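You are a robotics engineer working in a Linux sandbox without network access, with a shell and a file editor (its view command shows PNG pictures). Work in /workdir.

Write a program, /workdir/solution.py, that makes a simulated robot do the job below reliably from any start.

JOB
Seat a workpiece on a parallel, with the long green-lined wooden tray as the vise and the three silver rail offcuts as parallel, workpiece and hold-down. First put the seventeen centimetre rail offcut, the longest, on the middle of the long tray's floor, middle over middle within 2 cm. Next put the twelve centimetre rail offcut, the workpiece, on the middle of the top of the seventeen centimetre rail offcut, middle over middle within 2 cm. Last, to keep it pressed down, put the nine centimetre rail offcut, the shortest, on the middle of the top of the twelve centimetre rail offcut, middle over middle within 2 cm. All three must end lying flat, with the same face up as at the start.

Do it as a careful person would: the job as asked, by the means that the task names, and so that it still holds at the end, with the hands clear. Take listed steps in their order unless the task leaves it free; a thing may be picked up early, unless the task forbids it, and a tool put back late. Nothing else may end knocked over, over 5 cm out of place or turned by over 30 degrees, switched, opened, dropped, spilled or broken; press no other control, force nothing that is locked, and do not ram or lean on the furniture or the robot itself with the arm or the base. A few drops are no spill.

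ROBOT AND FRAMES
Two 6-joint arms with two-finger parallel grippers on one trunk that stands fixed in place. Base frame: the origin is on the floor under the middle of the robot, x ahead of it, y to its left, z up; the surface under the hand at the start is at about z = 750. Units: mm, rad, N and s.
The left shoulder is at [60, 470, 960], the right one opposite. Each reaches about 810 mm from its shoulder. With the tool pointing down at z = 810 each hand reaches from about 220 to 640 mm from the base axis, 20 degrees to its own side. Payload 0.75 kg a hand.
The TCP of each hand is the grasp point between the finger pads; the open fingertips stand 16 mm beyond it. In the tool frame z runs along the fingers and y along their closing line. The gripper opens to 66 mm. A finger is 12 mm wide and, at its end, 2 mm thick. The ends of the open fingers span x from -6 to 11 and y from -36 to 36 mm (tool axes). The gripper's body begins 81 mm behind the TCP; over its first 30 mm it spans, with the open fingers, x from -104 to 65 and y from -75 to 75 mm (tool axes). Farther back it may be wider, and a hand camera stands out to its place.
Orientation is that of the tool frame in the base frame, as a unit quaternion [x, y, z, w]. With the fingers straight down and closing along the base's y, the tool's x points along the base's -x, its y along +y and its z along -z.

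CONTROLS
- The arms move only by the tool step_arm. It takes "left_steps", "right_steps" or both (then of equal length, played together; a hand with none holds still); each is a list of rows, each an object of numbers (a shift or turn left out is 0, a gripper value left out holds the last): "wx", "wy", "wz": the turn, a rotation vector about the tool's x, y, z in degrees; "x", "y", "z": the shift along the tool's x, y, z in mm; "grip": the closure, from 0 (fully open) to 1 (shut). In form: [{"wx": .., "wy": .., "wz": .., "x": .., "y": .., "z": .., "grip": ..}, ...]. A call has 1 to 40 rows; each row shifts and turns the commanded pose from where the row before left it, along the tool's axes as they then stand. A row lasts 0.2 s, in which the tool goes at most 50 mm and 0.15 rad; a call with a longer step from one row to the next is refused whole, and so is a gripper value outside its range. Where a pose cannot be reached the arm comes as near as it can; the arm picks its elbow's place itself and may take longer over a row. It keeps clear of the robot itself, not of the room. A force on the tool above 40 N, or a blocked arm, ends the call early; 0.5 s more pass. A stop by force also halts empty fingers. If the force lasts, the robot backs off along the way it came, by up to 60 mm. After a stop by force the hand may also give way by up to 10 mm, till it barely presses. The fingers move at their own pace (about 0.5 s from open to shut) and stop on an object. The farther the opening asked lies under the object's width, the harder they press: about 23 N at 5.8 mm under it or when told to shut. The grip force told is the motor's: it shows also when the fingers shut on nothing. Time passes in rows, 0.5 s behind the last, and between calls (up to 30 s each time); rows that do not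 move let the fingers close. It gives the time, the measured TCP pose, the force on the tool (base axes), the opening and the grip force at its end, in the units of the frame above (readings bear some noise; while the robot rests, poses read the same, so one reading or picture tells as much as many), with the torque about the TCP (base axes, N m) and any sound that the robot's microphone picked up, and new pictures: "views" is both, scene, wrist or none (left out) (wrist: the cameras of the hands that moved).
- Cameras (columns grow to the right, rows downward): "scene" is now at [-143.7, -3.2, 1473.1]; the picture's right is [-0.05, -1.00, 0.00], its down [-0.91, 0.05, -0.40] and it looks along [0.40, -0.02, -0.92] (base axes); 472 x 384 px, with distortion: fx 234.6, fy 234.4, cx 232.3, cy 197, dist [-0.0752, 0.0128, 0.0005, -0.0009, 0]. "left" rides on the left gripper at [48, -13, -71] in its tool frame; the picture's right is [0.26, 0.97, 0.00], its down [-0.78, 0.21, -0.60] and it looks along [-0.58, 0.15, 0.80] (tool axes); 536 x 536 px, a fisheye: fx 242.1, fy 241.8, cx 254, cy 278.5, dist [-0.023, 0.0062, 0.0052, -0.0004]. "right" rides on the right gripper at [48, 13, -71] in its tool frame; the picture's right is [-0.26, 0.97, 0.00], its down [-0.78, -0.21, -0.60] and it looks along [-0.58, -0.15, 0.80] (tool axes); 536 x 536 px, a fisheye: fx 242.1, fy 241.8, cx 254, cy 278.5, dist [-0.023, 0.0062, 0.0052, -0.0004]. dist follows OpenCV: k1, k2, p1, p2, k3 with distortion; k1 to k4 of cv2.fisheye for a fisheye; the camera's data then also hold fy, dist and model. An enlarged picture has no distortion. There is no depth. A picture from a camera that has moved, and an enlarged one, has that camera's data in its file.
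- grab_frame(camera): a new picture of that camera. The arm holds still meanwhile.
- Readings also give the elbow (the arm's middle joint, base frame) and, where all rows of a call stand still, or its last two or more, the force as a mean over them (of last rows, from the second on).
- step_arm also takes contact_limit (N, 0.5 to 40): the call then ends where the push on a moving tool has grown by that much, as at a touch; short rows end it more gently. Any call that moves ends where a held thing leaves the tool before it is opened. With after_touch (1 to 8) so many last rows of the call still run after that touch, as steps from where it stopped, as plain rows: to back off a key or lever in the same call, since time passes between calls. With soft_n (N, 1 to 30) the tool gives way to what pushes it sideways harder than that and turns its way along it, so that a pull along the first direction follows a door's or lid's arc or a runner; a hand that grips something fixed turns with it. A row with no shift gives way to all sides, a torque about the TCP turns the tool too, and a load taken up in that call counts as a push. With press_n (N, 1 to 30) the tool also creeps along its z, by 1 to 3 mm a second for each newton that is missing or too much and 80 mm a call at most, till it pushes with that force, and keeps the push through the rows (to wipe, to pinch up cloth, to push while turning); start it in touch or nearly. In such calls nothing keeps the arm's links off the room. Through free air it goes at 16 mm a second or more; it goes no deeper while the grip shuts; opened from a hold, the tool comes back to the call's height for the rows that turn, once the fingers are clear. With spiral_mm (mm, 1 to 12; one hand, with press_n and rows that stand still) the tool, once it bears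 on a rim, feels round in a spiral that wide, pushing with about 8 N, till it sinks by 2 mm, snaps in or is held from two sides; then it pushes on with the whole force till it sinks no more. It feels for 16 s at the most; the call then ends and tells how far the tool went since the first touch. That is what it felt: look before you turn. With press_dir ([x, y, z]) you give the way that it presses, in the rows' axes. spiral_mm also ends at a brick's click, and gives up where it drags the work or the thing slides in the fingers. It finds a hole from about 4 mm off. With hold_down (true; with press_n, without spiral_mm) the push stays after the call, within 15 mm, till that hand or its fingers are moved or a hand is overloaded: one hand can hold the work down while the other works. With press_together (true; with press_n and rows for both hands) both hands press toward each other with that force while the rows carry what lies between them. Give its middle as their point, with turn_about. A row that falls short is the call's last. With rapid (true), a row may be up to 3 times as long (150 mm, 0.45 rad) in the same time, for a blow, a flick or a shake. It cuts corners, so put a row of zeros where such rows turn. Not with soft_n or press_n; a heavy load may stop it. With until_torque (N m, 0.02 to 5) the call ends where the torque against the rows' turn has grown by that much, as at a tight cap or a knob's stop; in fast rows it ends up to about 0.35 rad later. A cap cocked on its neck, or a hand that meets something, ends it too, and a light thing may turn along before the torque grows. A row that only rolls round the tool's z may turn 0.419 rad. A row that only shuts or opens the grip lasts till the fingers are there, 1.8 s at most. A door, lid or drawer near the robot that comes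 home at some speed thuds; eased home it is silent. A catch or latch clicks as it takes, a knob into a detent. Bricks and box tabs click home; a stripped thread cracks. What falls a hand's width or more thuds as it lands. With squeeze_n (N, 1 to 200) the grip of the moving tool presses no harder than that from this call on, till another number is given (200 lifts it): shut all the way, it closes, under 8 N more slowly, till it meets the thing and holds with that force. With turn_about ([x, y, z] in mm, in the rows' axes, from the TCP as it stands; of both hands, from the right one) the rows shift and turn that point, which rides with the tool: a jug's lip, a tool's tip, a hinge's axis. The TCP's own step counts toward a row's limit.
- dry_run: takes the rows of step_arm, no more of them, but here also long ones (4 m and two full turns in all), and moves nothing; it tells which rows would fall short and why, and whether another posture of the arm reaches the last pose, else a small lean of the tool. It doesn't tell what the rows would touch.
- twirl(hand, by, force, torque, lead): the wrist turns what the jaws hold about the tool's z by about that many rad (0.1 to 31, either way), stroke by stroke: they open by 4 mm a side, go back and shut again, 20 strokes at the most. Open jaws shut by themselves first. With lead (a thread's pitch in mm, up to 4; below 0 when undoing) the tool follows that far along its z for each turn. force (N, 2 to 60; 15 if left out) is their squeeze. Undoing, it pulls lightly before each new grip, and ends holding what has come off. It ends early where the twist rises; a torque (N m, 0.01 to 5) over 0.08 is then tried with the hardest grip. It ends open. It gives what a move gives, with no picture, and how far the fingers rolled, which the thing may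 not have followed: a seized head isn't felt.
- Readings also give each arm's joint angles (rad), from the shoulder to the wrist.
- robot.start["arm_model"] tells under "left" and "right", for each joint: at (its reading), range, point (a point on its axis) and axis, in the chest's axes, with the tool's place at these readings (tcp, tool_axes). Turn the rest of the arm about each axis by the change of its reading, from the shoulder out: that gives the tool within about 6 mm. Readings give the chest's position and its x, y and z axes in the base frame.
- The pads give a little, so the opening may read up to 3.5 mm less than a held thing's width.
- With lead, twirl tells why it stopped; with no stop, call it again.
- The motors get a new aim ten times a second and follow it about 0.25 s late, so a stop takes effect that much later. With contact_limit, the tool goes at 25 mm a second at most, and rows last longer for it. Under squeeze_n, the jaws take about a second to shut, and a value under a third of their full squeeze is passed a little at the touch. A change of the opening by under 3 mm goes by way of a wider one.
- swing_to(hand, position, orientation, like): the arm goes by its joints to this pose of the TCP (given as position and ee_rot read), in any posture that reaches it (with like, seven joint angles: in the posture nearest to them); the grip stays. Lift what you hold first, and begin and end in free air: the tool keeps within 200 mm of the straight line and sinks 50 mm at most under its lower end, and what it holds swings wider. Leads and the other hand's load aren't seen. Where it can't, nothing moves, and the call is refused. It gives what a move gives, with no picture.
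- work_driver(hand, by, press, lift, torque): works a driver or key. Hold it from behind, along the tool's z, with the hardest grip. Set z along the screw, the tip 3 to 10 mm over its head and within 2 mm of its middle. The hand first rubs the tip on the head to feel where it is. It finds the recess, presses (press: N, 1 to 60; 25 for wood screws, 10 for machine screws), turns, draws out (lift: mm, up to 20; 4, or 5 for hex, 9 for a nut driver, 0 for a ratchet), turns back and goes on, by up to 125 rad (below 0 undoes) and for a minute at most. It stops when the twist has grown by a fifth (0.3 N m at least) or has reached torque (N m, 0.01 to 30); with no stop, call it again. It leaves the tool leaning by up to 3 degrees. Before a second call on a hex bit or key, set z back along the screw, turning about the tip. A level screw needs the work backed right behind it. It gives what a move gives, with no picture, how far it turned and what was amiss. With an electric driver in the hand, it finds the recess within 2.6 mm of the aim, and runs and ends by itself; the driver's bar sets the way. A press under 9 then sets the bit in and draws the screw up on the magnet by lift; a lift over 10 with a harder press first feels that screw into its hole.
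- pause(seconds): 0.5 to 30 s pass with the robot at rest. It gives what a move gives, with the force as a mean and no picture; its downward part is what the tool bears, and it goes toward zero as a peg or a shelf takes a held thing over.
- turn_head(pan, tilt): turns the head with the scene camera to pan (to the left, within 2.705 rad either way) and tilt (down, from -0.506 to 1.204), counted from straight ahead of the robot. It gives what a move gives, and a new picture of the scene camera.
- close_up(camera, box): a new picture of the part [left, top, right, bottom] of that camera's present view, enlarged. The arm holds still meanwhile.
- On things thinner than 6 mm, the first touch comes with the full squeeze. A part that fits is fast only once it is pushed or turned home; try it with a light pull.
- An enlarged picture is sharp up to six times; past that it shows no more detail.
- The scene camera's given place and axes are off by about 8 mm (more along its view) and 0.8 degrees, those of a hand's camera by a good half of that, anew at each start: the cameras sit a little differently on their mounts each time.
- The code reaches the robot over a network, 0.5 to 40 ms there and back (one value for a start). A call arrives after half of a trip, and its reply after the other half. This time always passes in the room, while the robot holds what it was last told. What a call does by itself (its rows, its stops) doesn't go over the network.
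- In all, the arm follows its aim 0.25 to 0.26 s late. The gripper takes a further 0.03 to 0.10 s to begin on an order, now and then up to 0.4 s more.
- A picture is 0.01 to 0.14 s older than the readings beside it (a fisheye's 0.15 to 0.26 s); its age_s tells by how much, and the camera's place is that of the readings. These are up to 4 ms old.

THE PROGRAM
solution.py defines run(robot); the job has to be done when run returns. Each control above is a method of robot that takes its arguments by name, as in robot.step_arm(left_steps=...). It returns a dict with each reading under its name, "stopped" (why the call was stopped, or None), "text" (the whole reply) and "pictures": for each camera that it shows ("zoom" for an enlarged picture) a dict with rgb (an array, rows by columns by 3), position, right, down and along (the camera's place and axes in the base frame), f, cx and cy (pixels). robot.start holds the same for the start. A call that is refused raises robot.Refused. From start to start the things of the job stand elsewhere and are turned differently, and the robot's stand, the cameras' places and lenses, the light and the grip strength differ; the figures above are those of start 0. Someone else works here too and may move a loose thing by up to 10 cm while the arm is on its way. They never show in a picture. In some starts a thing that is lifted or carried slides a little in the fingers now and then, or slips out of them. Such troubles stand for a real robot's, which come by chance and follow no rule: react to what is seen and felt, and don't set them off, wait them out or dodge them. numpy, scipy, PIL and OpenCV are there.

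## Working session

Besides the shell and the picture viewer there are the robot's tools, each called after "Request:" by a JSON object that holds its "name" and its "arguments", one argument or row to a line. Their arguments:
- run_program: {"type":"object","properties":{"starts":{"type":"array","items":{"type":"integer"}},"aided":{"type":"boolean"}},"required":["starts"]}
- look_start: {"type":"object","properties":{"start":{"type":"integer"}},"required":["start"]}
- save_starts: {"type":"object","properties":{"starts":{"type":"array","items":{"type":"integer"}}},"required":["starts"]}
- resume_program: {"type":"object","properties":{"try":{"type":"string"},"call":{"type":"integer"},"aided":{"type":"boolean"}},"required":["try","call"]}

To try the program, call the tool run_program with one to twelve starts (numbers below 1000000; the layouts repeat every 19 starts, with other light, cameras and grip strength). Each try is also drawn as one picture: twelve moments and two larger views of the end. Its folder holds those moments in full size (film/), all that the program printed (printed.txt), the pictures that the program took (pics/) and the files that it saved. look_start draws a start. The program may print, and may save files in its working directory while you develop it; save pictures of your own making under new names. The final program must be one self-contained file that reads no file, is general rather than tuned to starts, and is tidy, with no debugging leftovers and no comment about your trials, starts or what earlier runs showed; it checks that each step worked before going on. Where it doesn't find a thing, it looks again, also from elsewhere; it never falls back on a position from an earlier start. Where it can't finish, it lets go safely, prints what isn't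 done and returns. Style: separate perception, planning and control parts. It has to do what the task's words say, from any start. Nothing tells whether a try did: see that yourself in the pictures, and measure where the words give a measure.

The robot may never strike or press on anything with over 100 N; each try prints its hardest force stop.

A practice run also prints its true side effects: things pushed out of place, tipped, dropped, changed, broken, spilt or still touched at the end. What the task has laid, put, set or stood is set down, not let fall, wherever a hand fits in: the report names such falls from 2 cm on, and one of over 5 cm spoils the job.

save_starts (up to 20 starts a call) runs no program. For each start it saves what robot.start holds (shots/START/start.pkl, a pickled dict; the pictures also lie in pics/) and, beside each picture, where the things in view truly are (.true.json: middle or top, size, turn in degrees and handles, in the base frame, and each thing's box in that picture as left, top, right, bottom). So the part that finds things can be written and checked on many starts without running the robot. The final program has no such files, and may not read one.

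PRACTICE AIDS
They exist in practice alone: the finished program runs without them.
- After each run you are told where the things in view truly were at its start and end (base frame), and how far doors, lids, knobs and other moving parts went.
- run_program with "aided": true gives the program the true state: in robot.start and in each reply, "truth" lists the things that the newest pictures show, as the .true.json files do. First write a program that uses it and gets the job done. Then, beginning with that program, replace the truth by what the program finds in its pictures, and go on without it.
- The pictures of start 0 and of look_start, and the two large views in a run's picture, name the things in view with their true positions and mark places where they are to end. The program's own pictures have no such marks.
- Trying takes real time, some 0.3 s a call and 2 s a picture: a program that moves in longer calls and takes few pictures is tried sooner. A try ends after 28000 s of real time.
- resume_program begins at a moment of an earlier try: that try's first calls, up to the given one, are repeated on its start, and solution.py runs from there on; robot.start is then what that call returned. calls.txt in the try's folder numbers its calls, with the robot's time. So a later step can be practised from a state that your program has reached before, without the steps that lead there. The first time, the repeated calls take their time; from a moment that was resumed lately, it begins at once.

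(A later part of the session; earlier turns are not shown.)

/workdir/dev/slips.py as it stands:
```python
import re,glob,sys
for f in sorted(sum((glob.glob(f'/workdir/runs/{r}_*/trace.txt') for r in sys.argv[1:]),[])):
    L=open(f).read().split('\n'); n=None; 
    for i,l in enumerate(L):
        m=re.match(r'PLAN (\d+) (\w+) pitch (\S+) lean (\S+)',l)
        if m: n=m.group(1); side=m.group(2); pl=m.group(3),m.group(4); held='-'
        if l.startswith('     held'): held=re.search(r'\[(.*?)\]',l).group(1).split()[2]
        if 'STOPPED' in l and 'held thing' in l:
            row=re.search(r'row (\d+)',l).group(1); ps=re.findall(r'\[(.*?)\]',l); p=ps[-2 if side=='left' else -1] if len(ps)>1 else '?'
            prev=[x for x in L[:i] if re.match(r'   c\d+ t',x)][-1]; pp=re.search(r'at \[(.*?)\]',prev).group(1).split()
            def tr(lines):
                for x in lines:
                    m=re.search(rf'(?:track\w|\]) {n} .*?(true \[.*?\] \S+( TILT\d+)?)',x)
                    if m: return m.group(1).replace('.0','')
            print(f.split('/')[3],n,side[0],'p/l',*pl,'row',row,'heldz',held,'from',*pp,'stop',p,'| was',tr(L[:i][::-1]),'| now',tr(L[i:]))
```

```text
truly, at the start (base frame, mm): seventeen centimetre rail offcut middle [283.0, -133.0, 763.0], turned 0.0 degrees; capture tray top [386.0, -120.0, 755.0], turned 6.0 degrees; twelve centimetre rail offcut middle [370.0, -307.0, 763.0], turned -90.0 degrees; nine centimetre rail offcut middle [378.0, 134.0, 763.0], turned -90.0 degrees; clock start button middle [521.0, -298.0, 771.0], slid to -0.0 (shut 0.0, open 3.0); clock reset button middle [521.0, -337.0, 771.0], slid to -0.0 (shut 0.0, open 3.0); clock minutes button middle [521.0, -259.0, 771.0], slid to -0.0 (shut 0.0, open 3.0);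 clock rocker middle [569.0, -320.0, 813.0], turned to -6.0 degrees (shut -6.0, open 6.0); clock power switch middle [521.0, -385.0, 772.0], slid to 14.0 (shut 0.0, open 14.0); capture tray middle [386.0, -120.0, 758.0], turned 6.0 degrees; chess clock middle [563.0, -320.0, 779.0], turned -90.0 degrees; eraser middle [515.0, -185.0, 756.0], turned -15.0 degrees; sponge middle [550.0, 215.0, 766.0]; score card middle [560.0, -90.0, 750.0], turned -86.0 degrees; rubber stamp middle [670.0, 40.0, 789.0], turned -80.0 degrees; pencil middle [635.0, -90.0, 754.0], turned -96.0 degrees
truly, at the end (base frame, mm): seventeen centimetre rail offcut middle [387.0, -119.0, 768.0], turned 7.0 degrees; capture tray top [386.0, -120.0, 755.0], turned 6.0 degrees; twelve centimetre rail offcut middle [389.0, -117.0, 793.0], turned 6.0 degrees; nine centimetre rail offcut middle [389.0, -117.0, 818.0], turned -175.0 degrees; weighing tray middle [430.0, 370.0, 758.0], turned -90.0 degrees; clock rocker middle [569.0, -320.0, 813.0], turned to -6.0 degrees (shut -6.0, open 6.0); clock minutes button middle [521.0, -259.0, 771.0], slid to -0.0 (shut 0.0, open 3.0); chess clock middle [563.0, -320.0, 779.0], turned -90.0 degrees; kitchen scale tare button middle [564.0, 315.0, 769.0], slid to -0.0 (shut 0.0, open 2.0); capture tray middle [386.0, -120.0, 758.0], turned 6.0 degrees; battery lid middle [610.0, -320.0, 778.0], turned to -0.0 degrees (shut 0.0, open 88.0); sponge middle [550.0, 215.0, 766.0]; eraser middle [515.0, -185.0, 756.0], turned -15.0 degrees; black king middle [608.0, -613.0, 834.0], turned -96.0 degrees; kitchen scale middle [650.0, 370.0, 759.0], turned -90.0 degrees
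truly, parts that move: clock start button slides from 0 (shut) to 3 (open) mm: -0 at the start, -0 to -0 on the way, -0 at the end; clock reset button slides from 0 (shut) to 3 (open) mm: -0 at the start, -0 to -0 on the way, -0 at the end; clock minutes button slides from 0 (shut) to 3 (open) mm: -0 at the start, -0 to -0 on the way, -0 at the end; clock rocker turns from -6 (shut) to 6 (open) degrees: -6 at the start, -6 to -6 on the way, -6 at the end; clock power switch slides from 0 (shut) to 14 (open) mm: 14 at the start, 14 to 14 on the way, 14 at the end; battery lid turns from 0 (shut) to 88 (open) degrees: -0 at the start, -0 to -0 on the way, -0 at the end; battery lid catch slides from 0 (shut) to 9 (open) mm: 0 at the start, 0 to 0 on the way, 0 at the end; kitchen scale tare button slides from 0 (shut) to 2 (open) mm: -0 at the start, -0 to -0 on the way, -0 at the end
Setback: the right arm was stopped (stopped in row 18 (right hand): the held thing left the tool; the commanded pose is now the measured one).
Setback: the rail is not seen under the hand.
Setback: the rail has slid to the fingertips.
Setback: the rail has slid to the fingertips.
The three rails are stacked in the middle of the tray.
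Not confirmed: that a rail which fell has the same face up; its faces look alike.
170r0 170r0 120r0 120r0 90l0relay 90l0relay 90l5relay 90r-5 TILT seventeen 90 calls 305 pics 83 t 506 real 826

start 39: the program ran to its end; ended at 309 s after 198 calls; force stops 0; side effects: none; picture: runs/033_start39/film.png
truly, at the start (base frame, mm): seventeen centimetre rail offcut middle [243.0, -123.0, 763.0], turned 0.0 degrees; capture tray top [333.0, -27.0, 755.0], turned -180.0 degrees; twelve centimetre rail offcut middle [384.0, -399.0, 763.0], turned -90.0 degrees; nine centimetre rail offcut middle [405.0, 224.0, 763.0], turned -90.0 degrees; clock rocker middle [569.0, -320.0, 813.0], turned to -6.0 degrees (shut -6.0, open 6.0); clock start button middle [521.0, -298.0, 771.0], slid to -0.0 (shut 0.0, open 3.0); clock reset button middle [521.0, -337.0, 771.0], slid to -0.0 (shut 0.0, open 3.0); clock minutes button middle [521.0, -259.0, 771.0], slid to -0.0 (shut 0.0, open 3.0); clock power switch middle [521.0, -385.0, 772.0], slid to 14.0 (shut 0.0, open 14.0); capture tray middle [333.0, -27.0, 758.0], turned -180.0 degrees; chess clock middle [563.0, -320.0, 779.0], turned -90.0 degrees; eraser middle [515.0, -185.0, 756.0], turned -15.0 degrees; battery lid middle [610.0, -320.0, 778.0], turned to -0.0 degrees (shut 0.0, open 88.0); battery lid catch middle [616.0, -358.0, 781.0], slid to 0.0 (shut 0.0, open 9.0); score card middle [560.0, -90.0, 750.0], turned -86.0 degrees; sponge middle [550.0, 215.0, 766.0]
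truly, at the end (base frame, mm): seventeen centimetre rail offcut middle [334.0, -26.0, 768.0], turned 0.0 degrees; capture tray top [333.0, -27.0, 755.0], turned -180.0 degrees; twelve centimetre rail offcut middle [333.0, -25.0, 793.0], turned 0.0 degrees; nine centimetre rail offcut middle [335.0, -27.0, 818.0], turned 178.0 degrees; weighing tray middle [430.0, 370.0, 758.0], turned -90.0 degrees; clock reset button middle [521.0, -337.0, 771.0], slid to -0.0 (shut 0.0, open 3.0); clock rocker middle [569.0, -320.0, 813.0], turned to -6.0 degrees (shut -6.0, open 6.0); clock start button middle [521.0, -298.0, 771.0], slid to -0.0 (shut 0.0, open 3.0); clock minutes button middle [521.0, -259.0, 771.0], slid to -0.0 (shut 0.0, open 3.0); chess clock middle [563.0, -320.0, 779.0], turned -90.0 degrees; kitchen scale tare button middle [564.0, 315.0, 769.0], slid to -0.0 (shut 0.0, open 2.0); battery lid middle [610.0, -320.0, 778.0], turned to -0.0 degrees (shut 0.0, open 88.0); sponge middle [550.0, 215.0, 766.0]; eraser middle [515.0, -185.0, 756.0], turned -15.0 degrees; black king middle [608.0, -613.0, 834.0], turned -96.0 degrees; kitchen scale middle [650.0, 370.0, 759.0], turned -90.0 degrees
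truly, parts that move: clock rocker turns from -6 (shut) to 6 (open) degrees: -6 at the start, -6 to -6 on the way, -6 at the end; clock start button slides from 0 (shut) to 3 (open) mm: -0 at the start, -0 to -0 on the way, -0 at the end; clock reset button slides from 0 (shut) to 3 (open) mm: -0 at the start, -0 to -0 on the way, -0 at the end; clock minutes button slides from 0 (shut) to 3 (open) mm: -0 at the start, -0 to -0 on the way, -0 at the end; clock power switch slides from 0 (shut) to 14 (open) mm: 14 at the start, 14 to 14 on the way, 14 at the end; battery lid turns from 0 (shut) to 88 (open) degrees: -0 at the start, -0 to -0 on the way, -0 at the end; battery lid catch slides from 0 (shut) to 9 (open) mm: 0 at the start, 0 to 0 on the way, 0 at the end; kitchen scale tare button slides from 0 (shut) to 2 (open) mm: -0 at the start, -0 to -0 on the way, -0 at the end
Setback: the rail is not seen under the hand.
Setback: the left arm was stopped (stopped in row 21 (left hand): the held thing left the tool; the commanded pose is now the measured one).
Setback: the left arm was stopped (stopped in row 5 (left hand): the held thing left the tool; the commanded pose is now the measured one).
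The three rails are stacked in the middle of the tray.
Not confirmed: that a rail which fell has the same face up; its faces look alike.
170r0 120r0 120r0 90l5 90l5 90l5 TILT nine 90 calls 198 pics 53 t 309 real 535

start 41: the program ran to its end; ended at 390 s after 231 calls; force stops 0; side effects: none; picture: runs/033_start41/film.png
truly, at the start (base frame, mm): seventeen centimetre rail offcut middle [253.0, 27.0, 763.0], turned 0.0 degrees; capture tray top [376.0, -114.0, 755.0], turned -6.0 degrees; twelve centimetre rail offcut middle [263.0, -292.0, 763.0], turned -90.0 degrees; nine centimetre rail offcut middle [412.0, 327.0, 763.0], turned -90.0 degrees; capture tray middle [376.0, -114.0, 758.0], turned -6.0 degrees; clock minutes button middle [521.0, -209.0, 771.0], slid to -0.0 (shut 0.0, open 3.0); eraser middle [515.0, -135.0, 756.0], turned -15.0 degrees; clock start button middle [521.0, -248.0, 771.0], slid to -0.0 (shut 0.0, open 3.0); clock rocker middle [569.0, -270.0, 813.0], turned to -6.0 degrees (shut -6.0, open 6.0); clock reset button middle [521.0, -287.0, 771.0], slid to -0.0 (shut 0.0, open 3.0); chess clock middle [563.0, -270.0, 779.0], turned -90.0 degrees; score card middle [560.0, -40.0, 750.0], turned -86.0 degrees; battery lid middle [610.0, -270.0, 778.0], turned to -0.0 degrees (shut 0.0, open 88.0); pencil middle [635.0, -40.0, 754.0], turned -96.0 degrees; sponge middle [550.0, 265.0, 766.0]
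truly, at the end (base frame, mm): seventeen centimetre rail offcut middle [377.0, -114.0, 768.0], turned -5.0 degrees; capture tray top [376.0, -114.0, 755.0], turned -6.0 degrees; twelve centimetre rail offcut middle [378.0, -114.0, 793.0], turned -6.0 degrees; nine centimetre rail offcut middle [378.0, -113.0, 818.0], turned 174.0 degrees; weighing tray middle [430.0, 420.0, 758.0], turned -90.0 degrees; clock rocker middle [569.0, -270.0, 813.0], turned to -6.0 degrees (shut -6.0, open 6.0); kitchen scale tare button middle [564.0, 365.0, 769.0], slid to -0.0 (shut 0.0, open 2.0); sponge middle [550.0, 265.0, 766.0]; chess clock middle [563.0, -270.0, 779.0], turned -90.0 degrees; capture tray middle [376.0, -114.0, 758.0], turned -6.0 degrees; black king middle [608.0, -563.0, 834.0], turned -96.0 degrees; eraser middle [515.0, -135.0, 756.0], turned -15.0 degrees; black pawn middle [663.0, -512.0, 813.0], turned -90.0 degrees; kitchen scale middle [650.0, 420.0, 759.0], turned -90.0 degrees
truly, parts that move: clock minutes button slides from 0 (shut) to 3 (open) mm: -0 at the start, -0 to -0 on the way, -0 at the end; clock start button slides from 0 (shut) to 3 (open) mm: -0 at the start, -0 to -0 on the way, -0 at the end; clock rocker turns from -6 (shut) to 6 (open) degrees: -6 at the start, -6 to -6 on the way, -6 at the end; clock reset button slides from 0 (shut) to 3 (open) mm: -0 at the start, -0 to -0 on the way, -0 at the end; battery lid turns from 0 (shut) to 88 (open) degrees: -0 at the start, -0 to -0 on the way, -0 at the end; battery lid catch slides from 0 (shut) to 9 (open) mm: 0 at the start, 0 to 0 on the way, 0 at the end; clock power switch slides from 0 (shut) to 14 (open) mm: 14 at the start, 14 to 14 on the way, 14 at the end; kitchen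 scale tare button slides from 0 (shut) to 2 (open) mm: -0 at the start, -0 to -0 on the way, -0 at the end
Setback: the right arm was stopped (stopped in row 13 (right hand): the held thing left the tool; the commanded pose is now the measured one).
Setback: the right arm was stopped (stopped in row 17 (right hand): the held thing left the tool; the commanded pose is now the measured one).
Setback: the rail lies elsewhere now.
The three rails are stacked in the middle of the tray.
Not confirmed: that a rail which fell has the same face up; its faces look alike.
170r0 170r0 170r0 120r0 120r0 90l0relay 90r0 TILT seventeen 90 calls 231 pics 59 t 390 real 679

start 44: the program ran to its end; ended at 251 s after 166 calls; force stops 0; side effects: none; picture: runs/033_start44/film.png
truly, at the start (base frame, mm): seventeen centimetre rail offcut middle [283.0, -133.0, 763.0], turned 0.0 degrees; capture tray top [386.0, -120.0, 755.0], turned 5.0 degrees; twelve centimetre rail offcut middle [370.0, -307.0, 763.0], turned -90.0 degrees; nine centimetre rail offcut middle [378.0, 134.0, 763.0], turned -90.0 degrees; capture tray middle [386.0, -120.0, 758.0], turned 5.0 degrees; clock rocker middle [569.0, -320.0, 813.0], turned to -6.0 degrees (shut -6.0, open 6.0); score card middle [560.0, -90.0, 750.0], turned -86.0 degrees; clock reset button middle [521.0, -337.0, 771.0], slid to -0.0 (shut 0.0, open 3.0); sponge middle [550.0, 215.0, 766.0]; clock start button middle [521.0, -298.0, 771.0], slid to -0.0 (shut 0.0, open 3.0); chess clock middle [563.0, -320.0, 779.0], turned -90.0 degrees; clock minutes button middle [521.0, -259.0, 771.0], slid to -0.0 (shut 0.0, open 3.0); battery lid catch middle [616.0, -358.0, 781.0], slid to 0.0 (shut 0.0, open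 9.0); rubber stamp middle [670.0, 40.0, 789.0], turned -80.0 degrees; battery lid middle [610.0, -320.0, 778.0], turned to -0.0 degrees (shut 0.0, open 88.0); eraser middle [515.0, -185.0, 756.0], turned -15.0 degrees
truly, at the end (base frame, mm): seventeen centimetre rail offcut middle [388.0, -119.0, 768.0], turned 6.0 degrees; capture tray top [386.0, -120.0, 755.0], turned 6.0 degrees; twelve centimetre rail offcut middle [389.0, -118.0, 793.0], turned 6.0 degrees; nine centimetre rail offcut middle [390.0, -118.0, 818.0], turned -174.0 degrees; weighing tray middle [430.0, 370.0, 758.0], turned -90.0 degrees; clock rocker middle [569.0, -320.0, 813.0], turned to -6.0 degrees (shut -6.0, open 6.0); chess clock middle [563.0, -320.0, 779.0], turned -90.0 degrees; kitchen scale tare button middle [564.0, 315.0, 769.0], slid to -0.0 (shut 0.0, open 2.0); capture tray middle [386.0, -120.0, 758.0], turned 6.0 degrees; battery lid middle [610.0, -320.0, 778.0], turned to -0.0 degrees (shut 0.0, open 88.0); eraser middle [515.0, -185.0, 756.0], turned -15.0 degrees; sponge middle [550.0, 215.0, 766.0]; black king middle [608.0, -613.0, 834.0], turned -96.0 degrees; kitchen scale middle [650.0, 370.0, 759.0], turned -90.0 degrees
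truly, parts that move: clock rocker turns from -6 (shut) to 6 (open) degrees: -6 at the start, -6 to -6 on the way, -6 at the end; clock reset button slides from 0 (shut) to 3 (open) mm: -0 at the start, -0 to -0 on the way, -0 at the end; clock start button slides from 0 (shut) to 3 (open) mm: -0 at the start, -0 to -0 on the way, -0 at the end; clock minutes button slides from 0 (shut) to 3 (open) mm: -0 at the start, -0 to -0 on the way, -0 at the end; battery lid catch slides from 0 (shut) to 9 (open) mm: 0 at the start, 0 to 0 on the way, 0 at the end; battery lid turns from 0 (shut) to 88 (open) degrees: -0 at the start, -0 to -0 on the way, -0 at the end; clock power switch slides from 0 (shut) to 14 (open) mm: 14 at the start, 14 to 14 on the way, 14 at the end; kitchen scale tare button slides from 0 (shut) to 2 (open) mm: -0 at the start, -0 to -0 on the way, -0 at the end
The three rails are stacked in the middle of the tray.
170r0 120r0 90l0relay 90r0 calls 166 pics 42 t 251 real 464

start 45: the program ran to its end; ended at 251 s after 162 calls; force stops 0; side effects: none; picture: runs/033_start45/film.png
truly, at the start (base frame, mm): seventeen centimetre rail offcut middle [325.0, -51.0, 763.0], turned 0.0 degrees; capture tray top [422.0, 9.0, 755.0], turned 178.0 degrees; twelve centimetre rail offcut middle [473.0, -235.0, 763.0], turned -90.0 degrees; nine centimetre rail offcut middle [333.0, 233.0, 763.0], turned -90.0 degrees; clock minutes button middle [571.0, -159.0, 771.0], slid to -0.0 (shut 0.0, open 3.0); clock start button middle [571.0, -198.0, 771.0], slid to -0.0 (shut 0.0, open 3.0); clock reset button middle [571.0, -237.0, 771.0], slid to -0.0 (shut 0.0, open 3.0); capture tray middle [422.0, 9.0, 758.0], turned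 178.0 degrees; clock rocker middle [619.0, -220.0, 813.0], turned to -6.0 degrees (shut -6.0, open 6.0); eraser middle [565.0, -85.0, 756.0], turned -15.0 degrees; chess clock middle [613.0, -220.0, 779.0], turned -90.0 degrees; score card middle [610.0, 10.0, 750.0], turned -86.0 degrees; sponge middle [600.0, 315.0, 766.0]; pencil middle [685.0, 10.0, 754.0], turned -96.0 degrees; weighing tray middle [480.0, 470.0, 758.0], turned -90.0 degrees
truly, at the end (base frame, mm): seventeen centimetre rail offcut middle [424.0, 9.0, 768.0], turned -2.0 degrees; capture tray top [422.0, 9.0, 755.0], turned 178.0 degrees; twelve centimetre rail offcut middle [424.0, 12.0, 793.0], turned -1.0 degrees; nine centimetre rail offcut middle [427.0, 11.0, 818.0], turned 179.0 degrees; weighing tray middle [480.0, 470.0, 758.0], turned -90.0 degrees; clock reset button middle [571.0, -237.0, 771.0], slid to -0.0 (shut 0.0, open 3.0); sponge middle [600.0, 315.0, 766.0]; kitchen scale tare button middle [614.0, 415.0, 769.0], slid to -0.0 (shut 0.0, open 2.0); clock rocker middle [619.0, -220.0, 813.0], turned to -6.0 degrees (shut -6.0, open 6.0); black king middle [658.0, -513.0, 834.0], turned -96.0 degrees; chess clock middle [613.0, -220.0, 779.0], turned -90.0 degrees
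truly, parts that move: clock minutes button slides from 0 (shut) to 3 (open) mm: -0 at the start, -0 to -0 on the way, -0 at the end; clock start button slides from 0 (shut) to 3 (open) mm: -0 at the start, -0 to -0 on the way, -0 at the end; clock reset button slides from 0 (shut) to 3 (open) mm: -0 at the start, -0 to -0 on the way, -0 at the end; clock rocker turns from -6 (shut) to 6 (open) degrees: -6 at the start, -6 to -6 on the way, -6 at the end; kitchen scale tare button slides from 0 (shut) to 2 (open) mm: -0 at the start, -0 to -0 on the way, -0 at the end; clock power switch slides from 0 (shut) to 14 (open) mm: 14 at the start, 14 to 14 on the way, 14 at the end; battery lid turns from 0 (shut) to 88 (open) degrees: -0 at the start, -0 to -0 on the way, -0 at the end; ink pad lid turns from 0 (shut) to 130 (open) degrees: -0 at the start, -0 to -0 on the way, -0 at the end
Setback: the left arm was stopped (stopped in row 18 (left hand): the held thing left the tool; the commanded pose is now the measured one).
The three rails are stacked in the middle of the tray.
Not confirmed: that a rail which fell has the same face up; its faces look alike.
170l10 120r15 90l10 90l10 calls 162 pics 39 t 251 real 463

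start 47: the program ran to its end; ended at 249 s after 157 calls; force stops 0; side effects: none; picture: runs/033_start47/film.png
truly, at the start (base frame, mm): seventeen centimetre rail offcut middle [229.0, -77.0, 763.0], turned 0.0 degrees; capture tray top [444.0, -42.0, 755.0], turned -1.0 degrees; twelve centimetre rail offcut middle [426.0, -291.0, 763.0], turned -90.0 degrees; nine centimetre rail offcut middle [321.0, 144.0, 763.0], turned -90.0 degrees; clock minutes button middle [521.0, -309.0, 771.0], slid to -0.0 (shut 0.0, open 3.0); clock start button middle [521.0, -348.0, 771.0], slid to -0.0 (shut 0.0, open 3.0); eraser middle [515.0, -235.0, 756.0], turned -15.0 degrees; clock reset button middle [521.0, -387.0, 771.0], slid to -0.0 (shut 0.0, open 3.0); clock rocker middle [569.0, -370.0, 813.0], turned to -6.0 degrees (shut -6.0, open 6.0); capture tray middle [444.0, -42.0, 758.0], turned -1.0 degrees; clock power switch middle [521.0, -435.0, 772.0], slid to 14.0 (shut 0.0, open 14.0); chess clock middle [563.0, -370.0, 779.0], turned -90.0 degrees; battery lid middle [610.0, -370.0, 778.0], turned to -0.0 degrees (shut 0.0, open 88.0); score card middle [560.0, -140.0, 750.0], turned -86.0 degrees; sponge middle [550.0, 165.0, 766.0]; pencil middle [635.0, -140.0, 754.0], turned -96.0 degrees
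truly, at the end (base frame, mm): seventeen centimetre rail offcut middle [446.0, -42.0, 768.0], turned -1.0 degrees; capture tray top [444.0, -42.0, 755.0], turned -1.0 degrees; twelve centimetre rail offcut middle [448.0, -43.0, 793.0], turned -2.0 degrees; nine centimetre rail offcut middle [450.0, -47.0, 818.0], turned -1.0 degrees; weighing tray middle [430.0, 320.0, 758.0], turned -90.0 degrees; clock reset button middle [521.0, -387.0, 771.0], slid to -0.0 (shut 0.0, open 3.0); clock rocker middle [569.0, -370.0, 813.0], turned to -6.0 degrees (shut -6.0, open 6.0); chess clock middle [563.0, -370.0, 779.0], turned -90.0 degrees; eraser middle [515.0, -235.0, 756.0], turned -15.0 degrees; kitchen scale tare button middle [564.0, 265.0, 769.0], slid to -0.0 (shut 0.0, open 2.0); battery lid middle [610.0, -370.0, 778.0], turned to -0.0 degrees (shut 0.0, open 88.0); sponge middle [550.0, 165.0, 766.0]; kitchen scale middle [650.0, 320.0, 759.0], turned -90.0 degrees
truly, parts that move: clock minutes button slides from 0 (shut) to 3 (open) mm: -0 at the start, -0 to -0 on the way, -0 at the end; clock start button slides from 0 (shut) to 3 (open) mm: -0 at the start, -0 to -0 on the way, -0 at the end; clock reset button slides from 0 (shut) to 3 (open) mm: -0 at the start, -0 to -0 on the way, -0 at the end; clock rocker turns from -6 (shut) to 6 (open) degrees: -6 at the start, -6 to -6 on the way, -6 at the end; clock power switch slides from 0 (shut) to 14 (open) mm: 14 at the start, 14 to 14 on the way, 14 at the end; battery lid turns from 0 (shut) to 88 (open) degrees: -0 at the start, -0 to -0 on the way, -0 at the end; kitchen scale tare button slides from 0 (shut) to 2 (open) mm: -0 at the start, -0 to -0 on the way, -0 at the end; battery lid catch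 slides from 0 (shut) to 9 (open) mm: 0 at the start, 0 to 0 on the way, 0 at the end
Setback: the right arm was stopped (stopped in row 3 (right hand): the held thing left the tool; the commanded pose is now the measured one).
The three rails are stacked in the middle of the tray.
Not confirmed: that a rail which fell has the same face up; its faces look alike.
170r-5 120r5 120r5 90l30 calls 157 pics 37 t 249 real 432
```

```bash
cd /workdir; python dev/slips.py 033 | sed 's/ | was true/|/; s/ | now true/|/; s/_start/_/' | cut -c1-150
```

```text
033_13 90 l p/l 10 0 row 11 heldz 8.5 from 411.8 349.1 814.3 stop 412.1, 268.1, 809.1| [411, 353, 807] -90| [397, 306, 763] -91
033_15 170 l p/l 0 0 row 5 heldz - from 281.3 -32.9 781.6 stop 282.0, -32.8, 808.2| [277, -35, 763] 0| [286, -36, 763] -1
033_15 170 l p/l -10 0 row 16 heldz 9.6 from 286.5 -21.5 810.7 stop 364.2, 19.3, 809.8| [283, -35, 804] -1| [327, -19, 777] -46 TILT9
033_15 120 r p/l 10 0 row 18 heldz 8.6 from 279. -190.3 812.5 stop 356.7, -129.0, 816.2| [273, -198, 805] -89 TILT1| [303, -154, 763] -65 TILT90
033_15 90 l p/l 5 0 row 25 heldz 7.3 from 289.8 250.3 810.5 stop 401.4, 159.3, 824.2| [282, 245, 801] -90| [379, 184, 772] -162 TILT12
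033_21 90 r p/l 25 0 row 1 heldz - from 383.6 77.9 818.8 stop 385.4, 74.0, 819.8| [387, 70, 763] 179| [403, 76, 763] 10 TILT90
033_21 90 r p/l 30 0 row 5 heldz - from 396.3 70.5 780.8 stop 399.5, 79.1, 817.8| [404, 74, 763] 2 TILT90| [391, 74, 763] -144 TILT90
033_21 90 l p/l 15 0 row 11 heldz 9.1 from 388.3 81.3 815.9 stop 377.9, -48.5, 811.4| [390, 77, 805] -68 TILT90| [384, -17, 763] -173 TILT90
033_23 170 r p/l 0 0 row 5 heldz 18.3 from 280.8 -14.1 807.8 stop 284.8, -9.4, 823.2| [289, -18, 787] 1| [273, -21, 763] -4
033_25 170 r p/l 0 0 row 18 heldz 8.2 from 281.8 -128.9 810.5 stop 383.4, -132.9, 810.9| [283, -133, 803] 0| [361, -140, 768] -168 TILT90
033_39 90 l p/l 5 0 row 21 heldz 9.4 from 405.4 225.2 813.1 stop 341.9, 123.1, 812.3| [406, 223, 802] -90| [371, 163, 763] -136
033_39 90 l p/l 5 0 row 5 heldz - from 370.1 168.3 787. stop 372.5, 162.4, 810.6| [371, 163, 763] -136| [347, 148, 763] -130 TILT90
033_41 170 r p/l 0 0 row 13 heldz 8.6 from 251.3 30. 815.5 stop 335.2, -74.8, 814.3| [253, 31, 805] 0| [281, -29, 763] -33 TILT90
033_41 170 r p/l 0 0 row 17 heldz 10. from 278.6 -30.1 810.1 stop 371.2, -131.0, 812.9| [279, -31, 799] 47 TILT90| [351, -108, 768] 173 TILT90
033_45 90 l p/l 10 0 row 18 heldz 6.4 from 341.9 227.6 814.9 stop 408.2, 169.6, 803.8| [335, 232, 805] -91 TILT1| [392, 188, 763] -157
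033_47 120 r p/l 5 0 row 3 heldz - from 427.8 -295.9 788.6 stop 432.7, -291.6, 807.2| [426, -291, 763] -90| [425, -289, 763] -90
```

```bash
cd /workdir; ls dev dev/old dev/old/v9; cp dev/old/v9/p[0-3]_*.py dev/; cat dev/build.sh; dev/build.sh; wc -l solution.py; awk 'length>100' solution.py; python dev/unused.py; ls runs | tail -20
```

```text
dev:
__pycache__
a.png
b.png
build.sh
cam.py
cmp.py
crop.py
data.py
drop.py
ed.py
ev.sh
harness.py
lay.py
m0.png
m1.png
m2.png
m3.png
mont.py
old
p0_head.py
p1_perc.py
p2_plan.py
p3_ctrl.py
pa.py
pb.py
probe1.py
probe2.py
probe3.py
raw.py
show.py
slips.py
t1.py
t10.py
t11.py
t12.py
t13.py
t14.py
t15.py
t16.py
t17.py
t18.py
t19.py
t2.py
t20.py
t21.py
t22.py
t23.pkl
t23.py
t24.py
t24b.py
t25.py
t26.py
t27.py
t3.py
t4.py
t5.py
t6.py
t7.py
t8.py
t9.py
tiltcheck.py
tr.py
traystat.py
unused.py
v1.py
v2.py
v3.py
v4.py
v5.py
v6.py

dev/old:
harness.py
p1_perc.py
p2_plan.py
p3_ctrl.py
v3
v4
v5
v6
v7
v8
v9

dev/old/v9:
p0_head.py
p1_perc.py
p2_plan.py
p3_ctrl.py
#!/bin/bash
cd /workdir
cat dev/p0_head.py dev/p1_perc.py dev/p2_plan.py dev/p3_ctrl.py > solution.py
for extra in "$@"; do cat dev/$extra.py >> solution.py; done
python -m py_compile solution.py && wc -l solution.py
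1492 solution.py
1492 solution.py
unused def run
025_start49
026_start38
027_start39
028_start41
029_start44
030_start45
031_start47
032_start38
033_start13
033_start15
033_start21
033_start22
033_start23
033_start24
033_start25
033_start39
033_start41
033_start44
033_start45
033_start47
```

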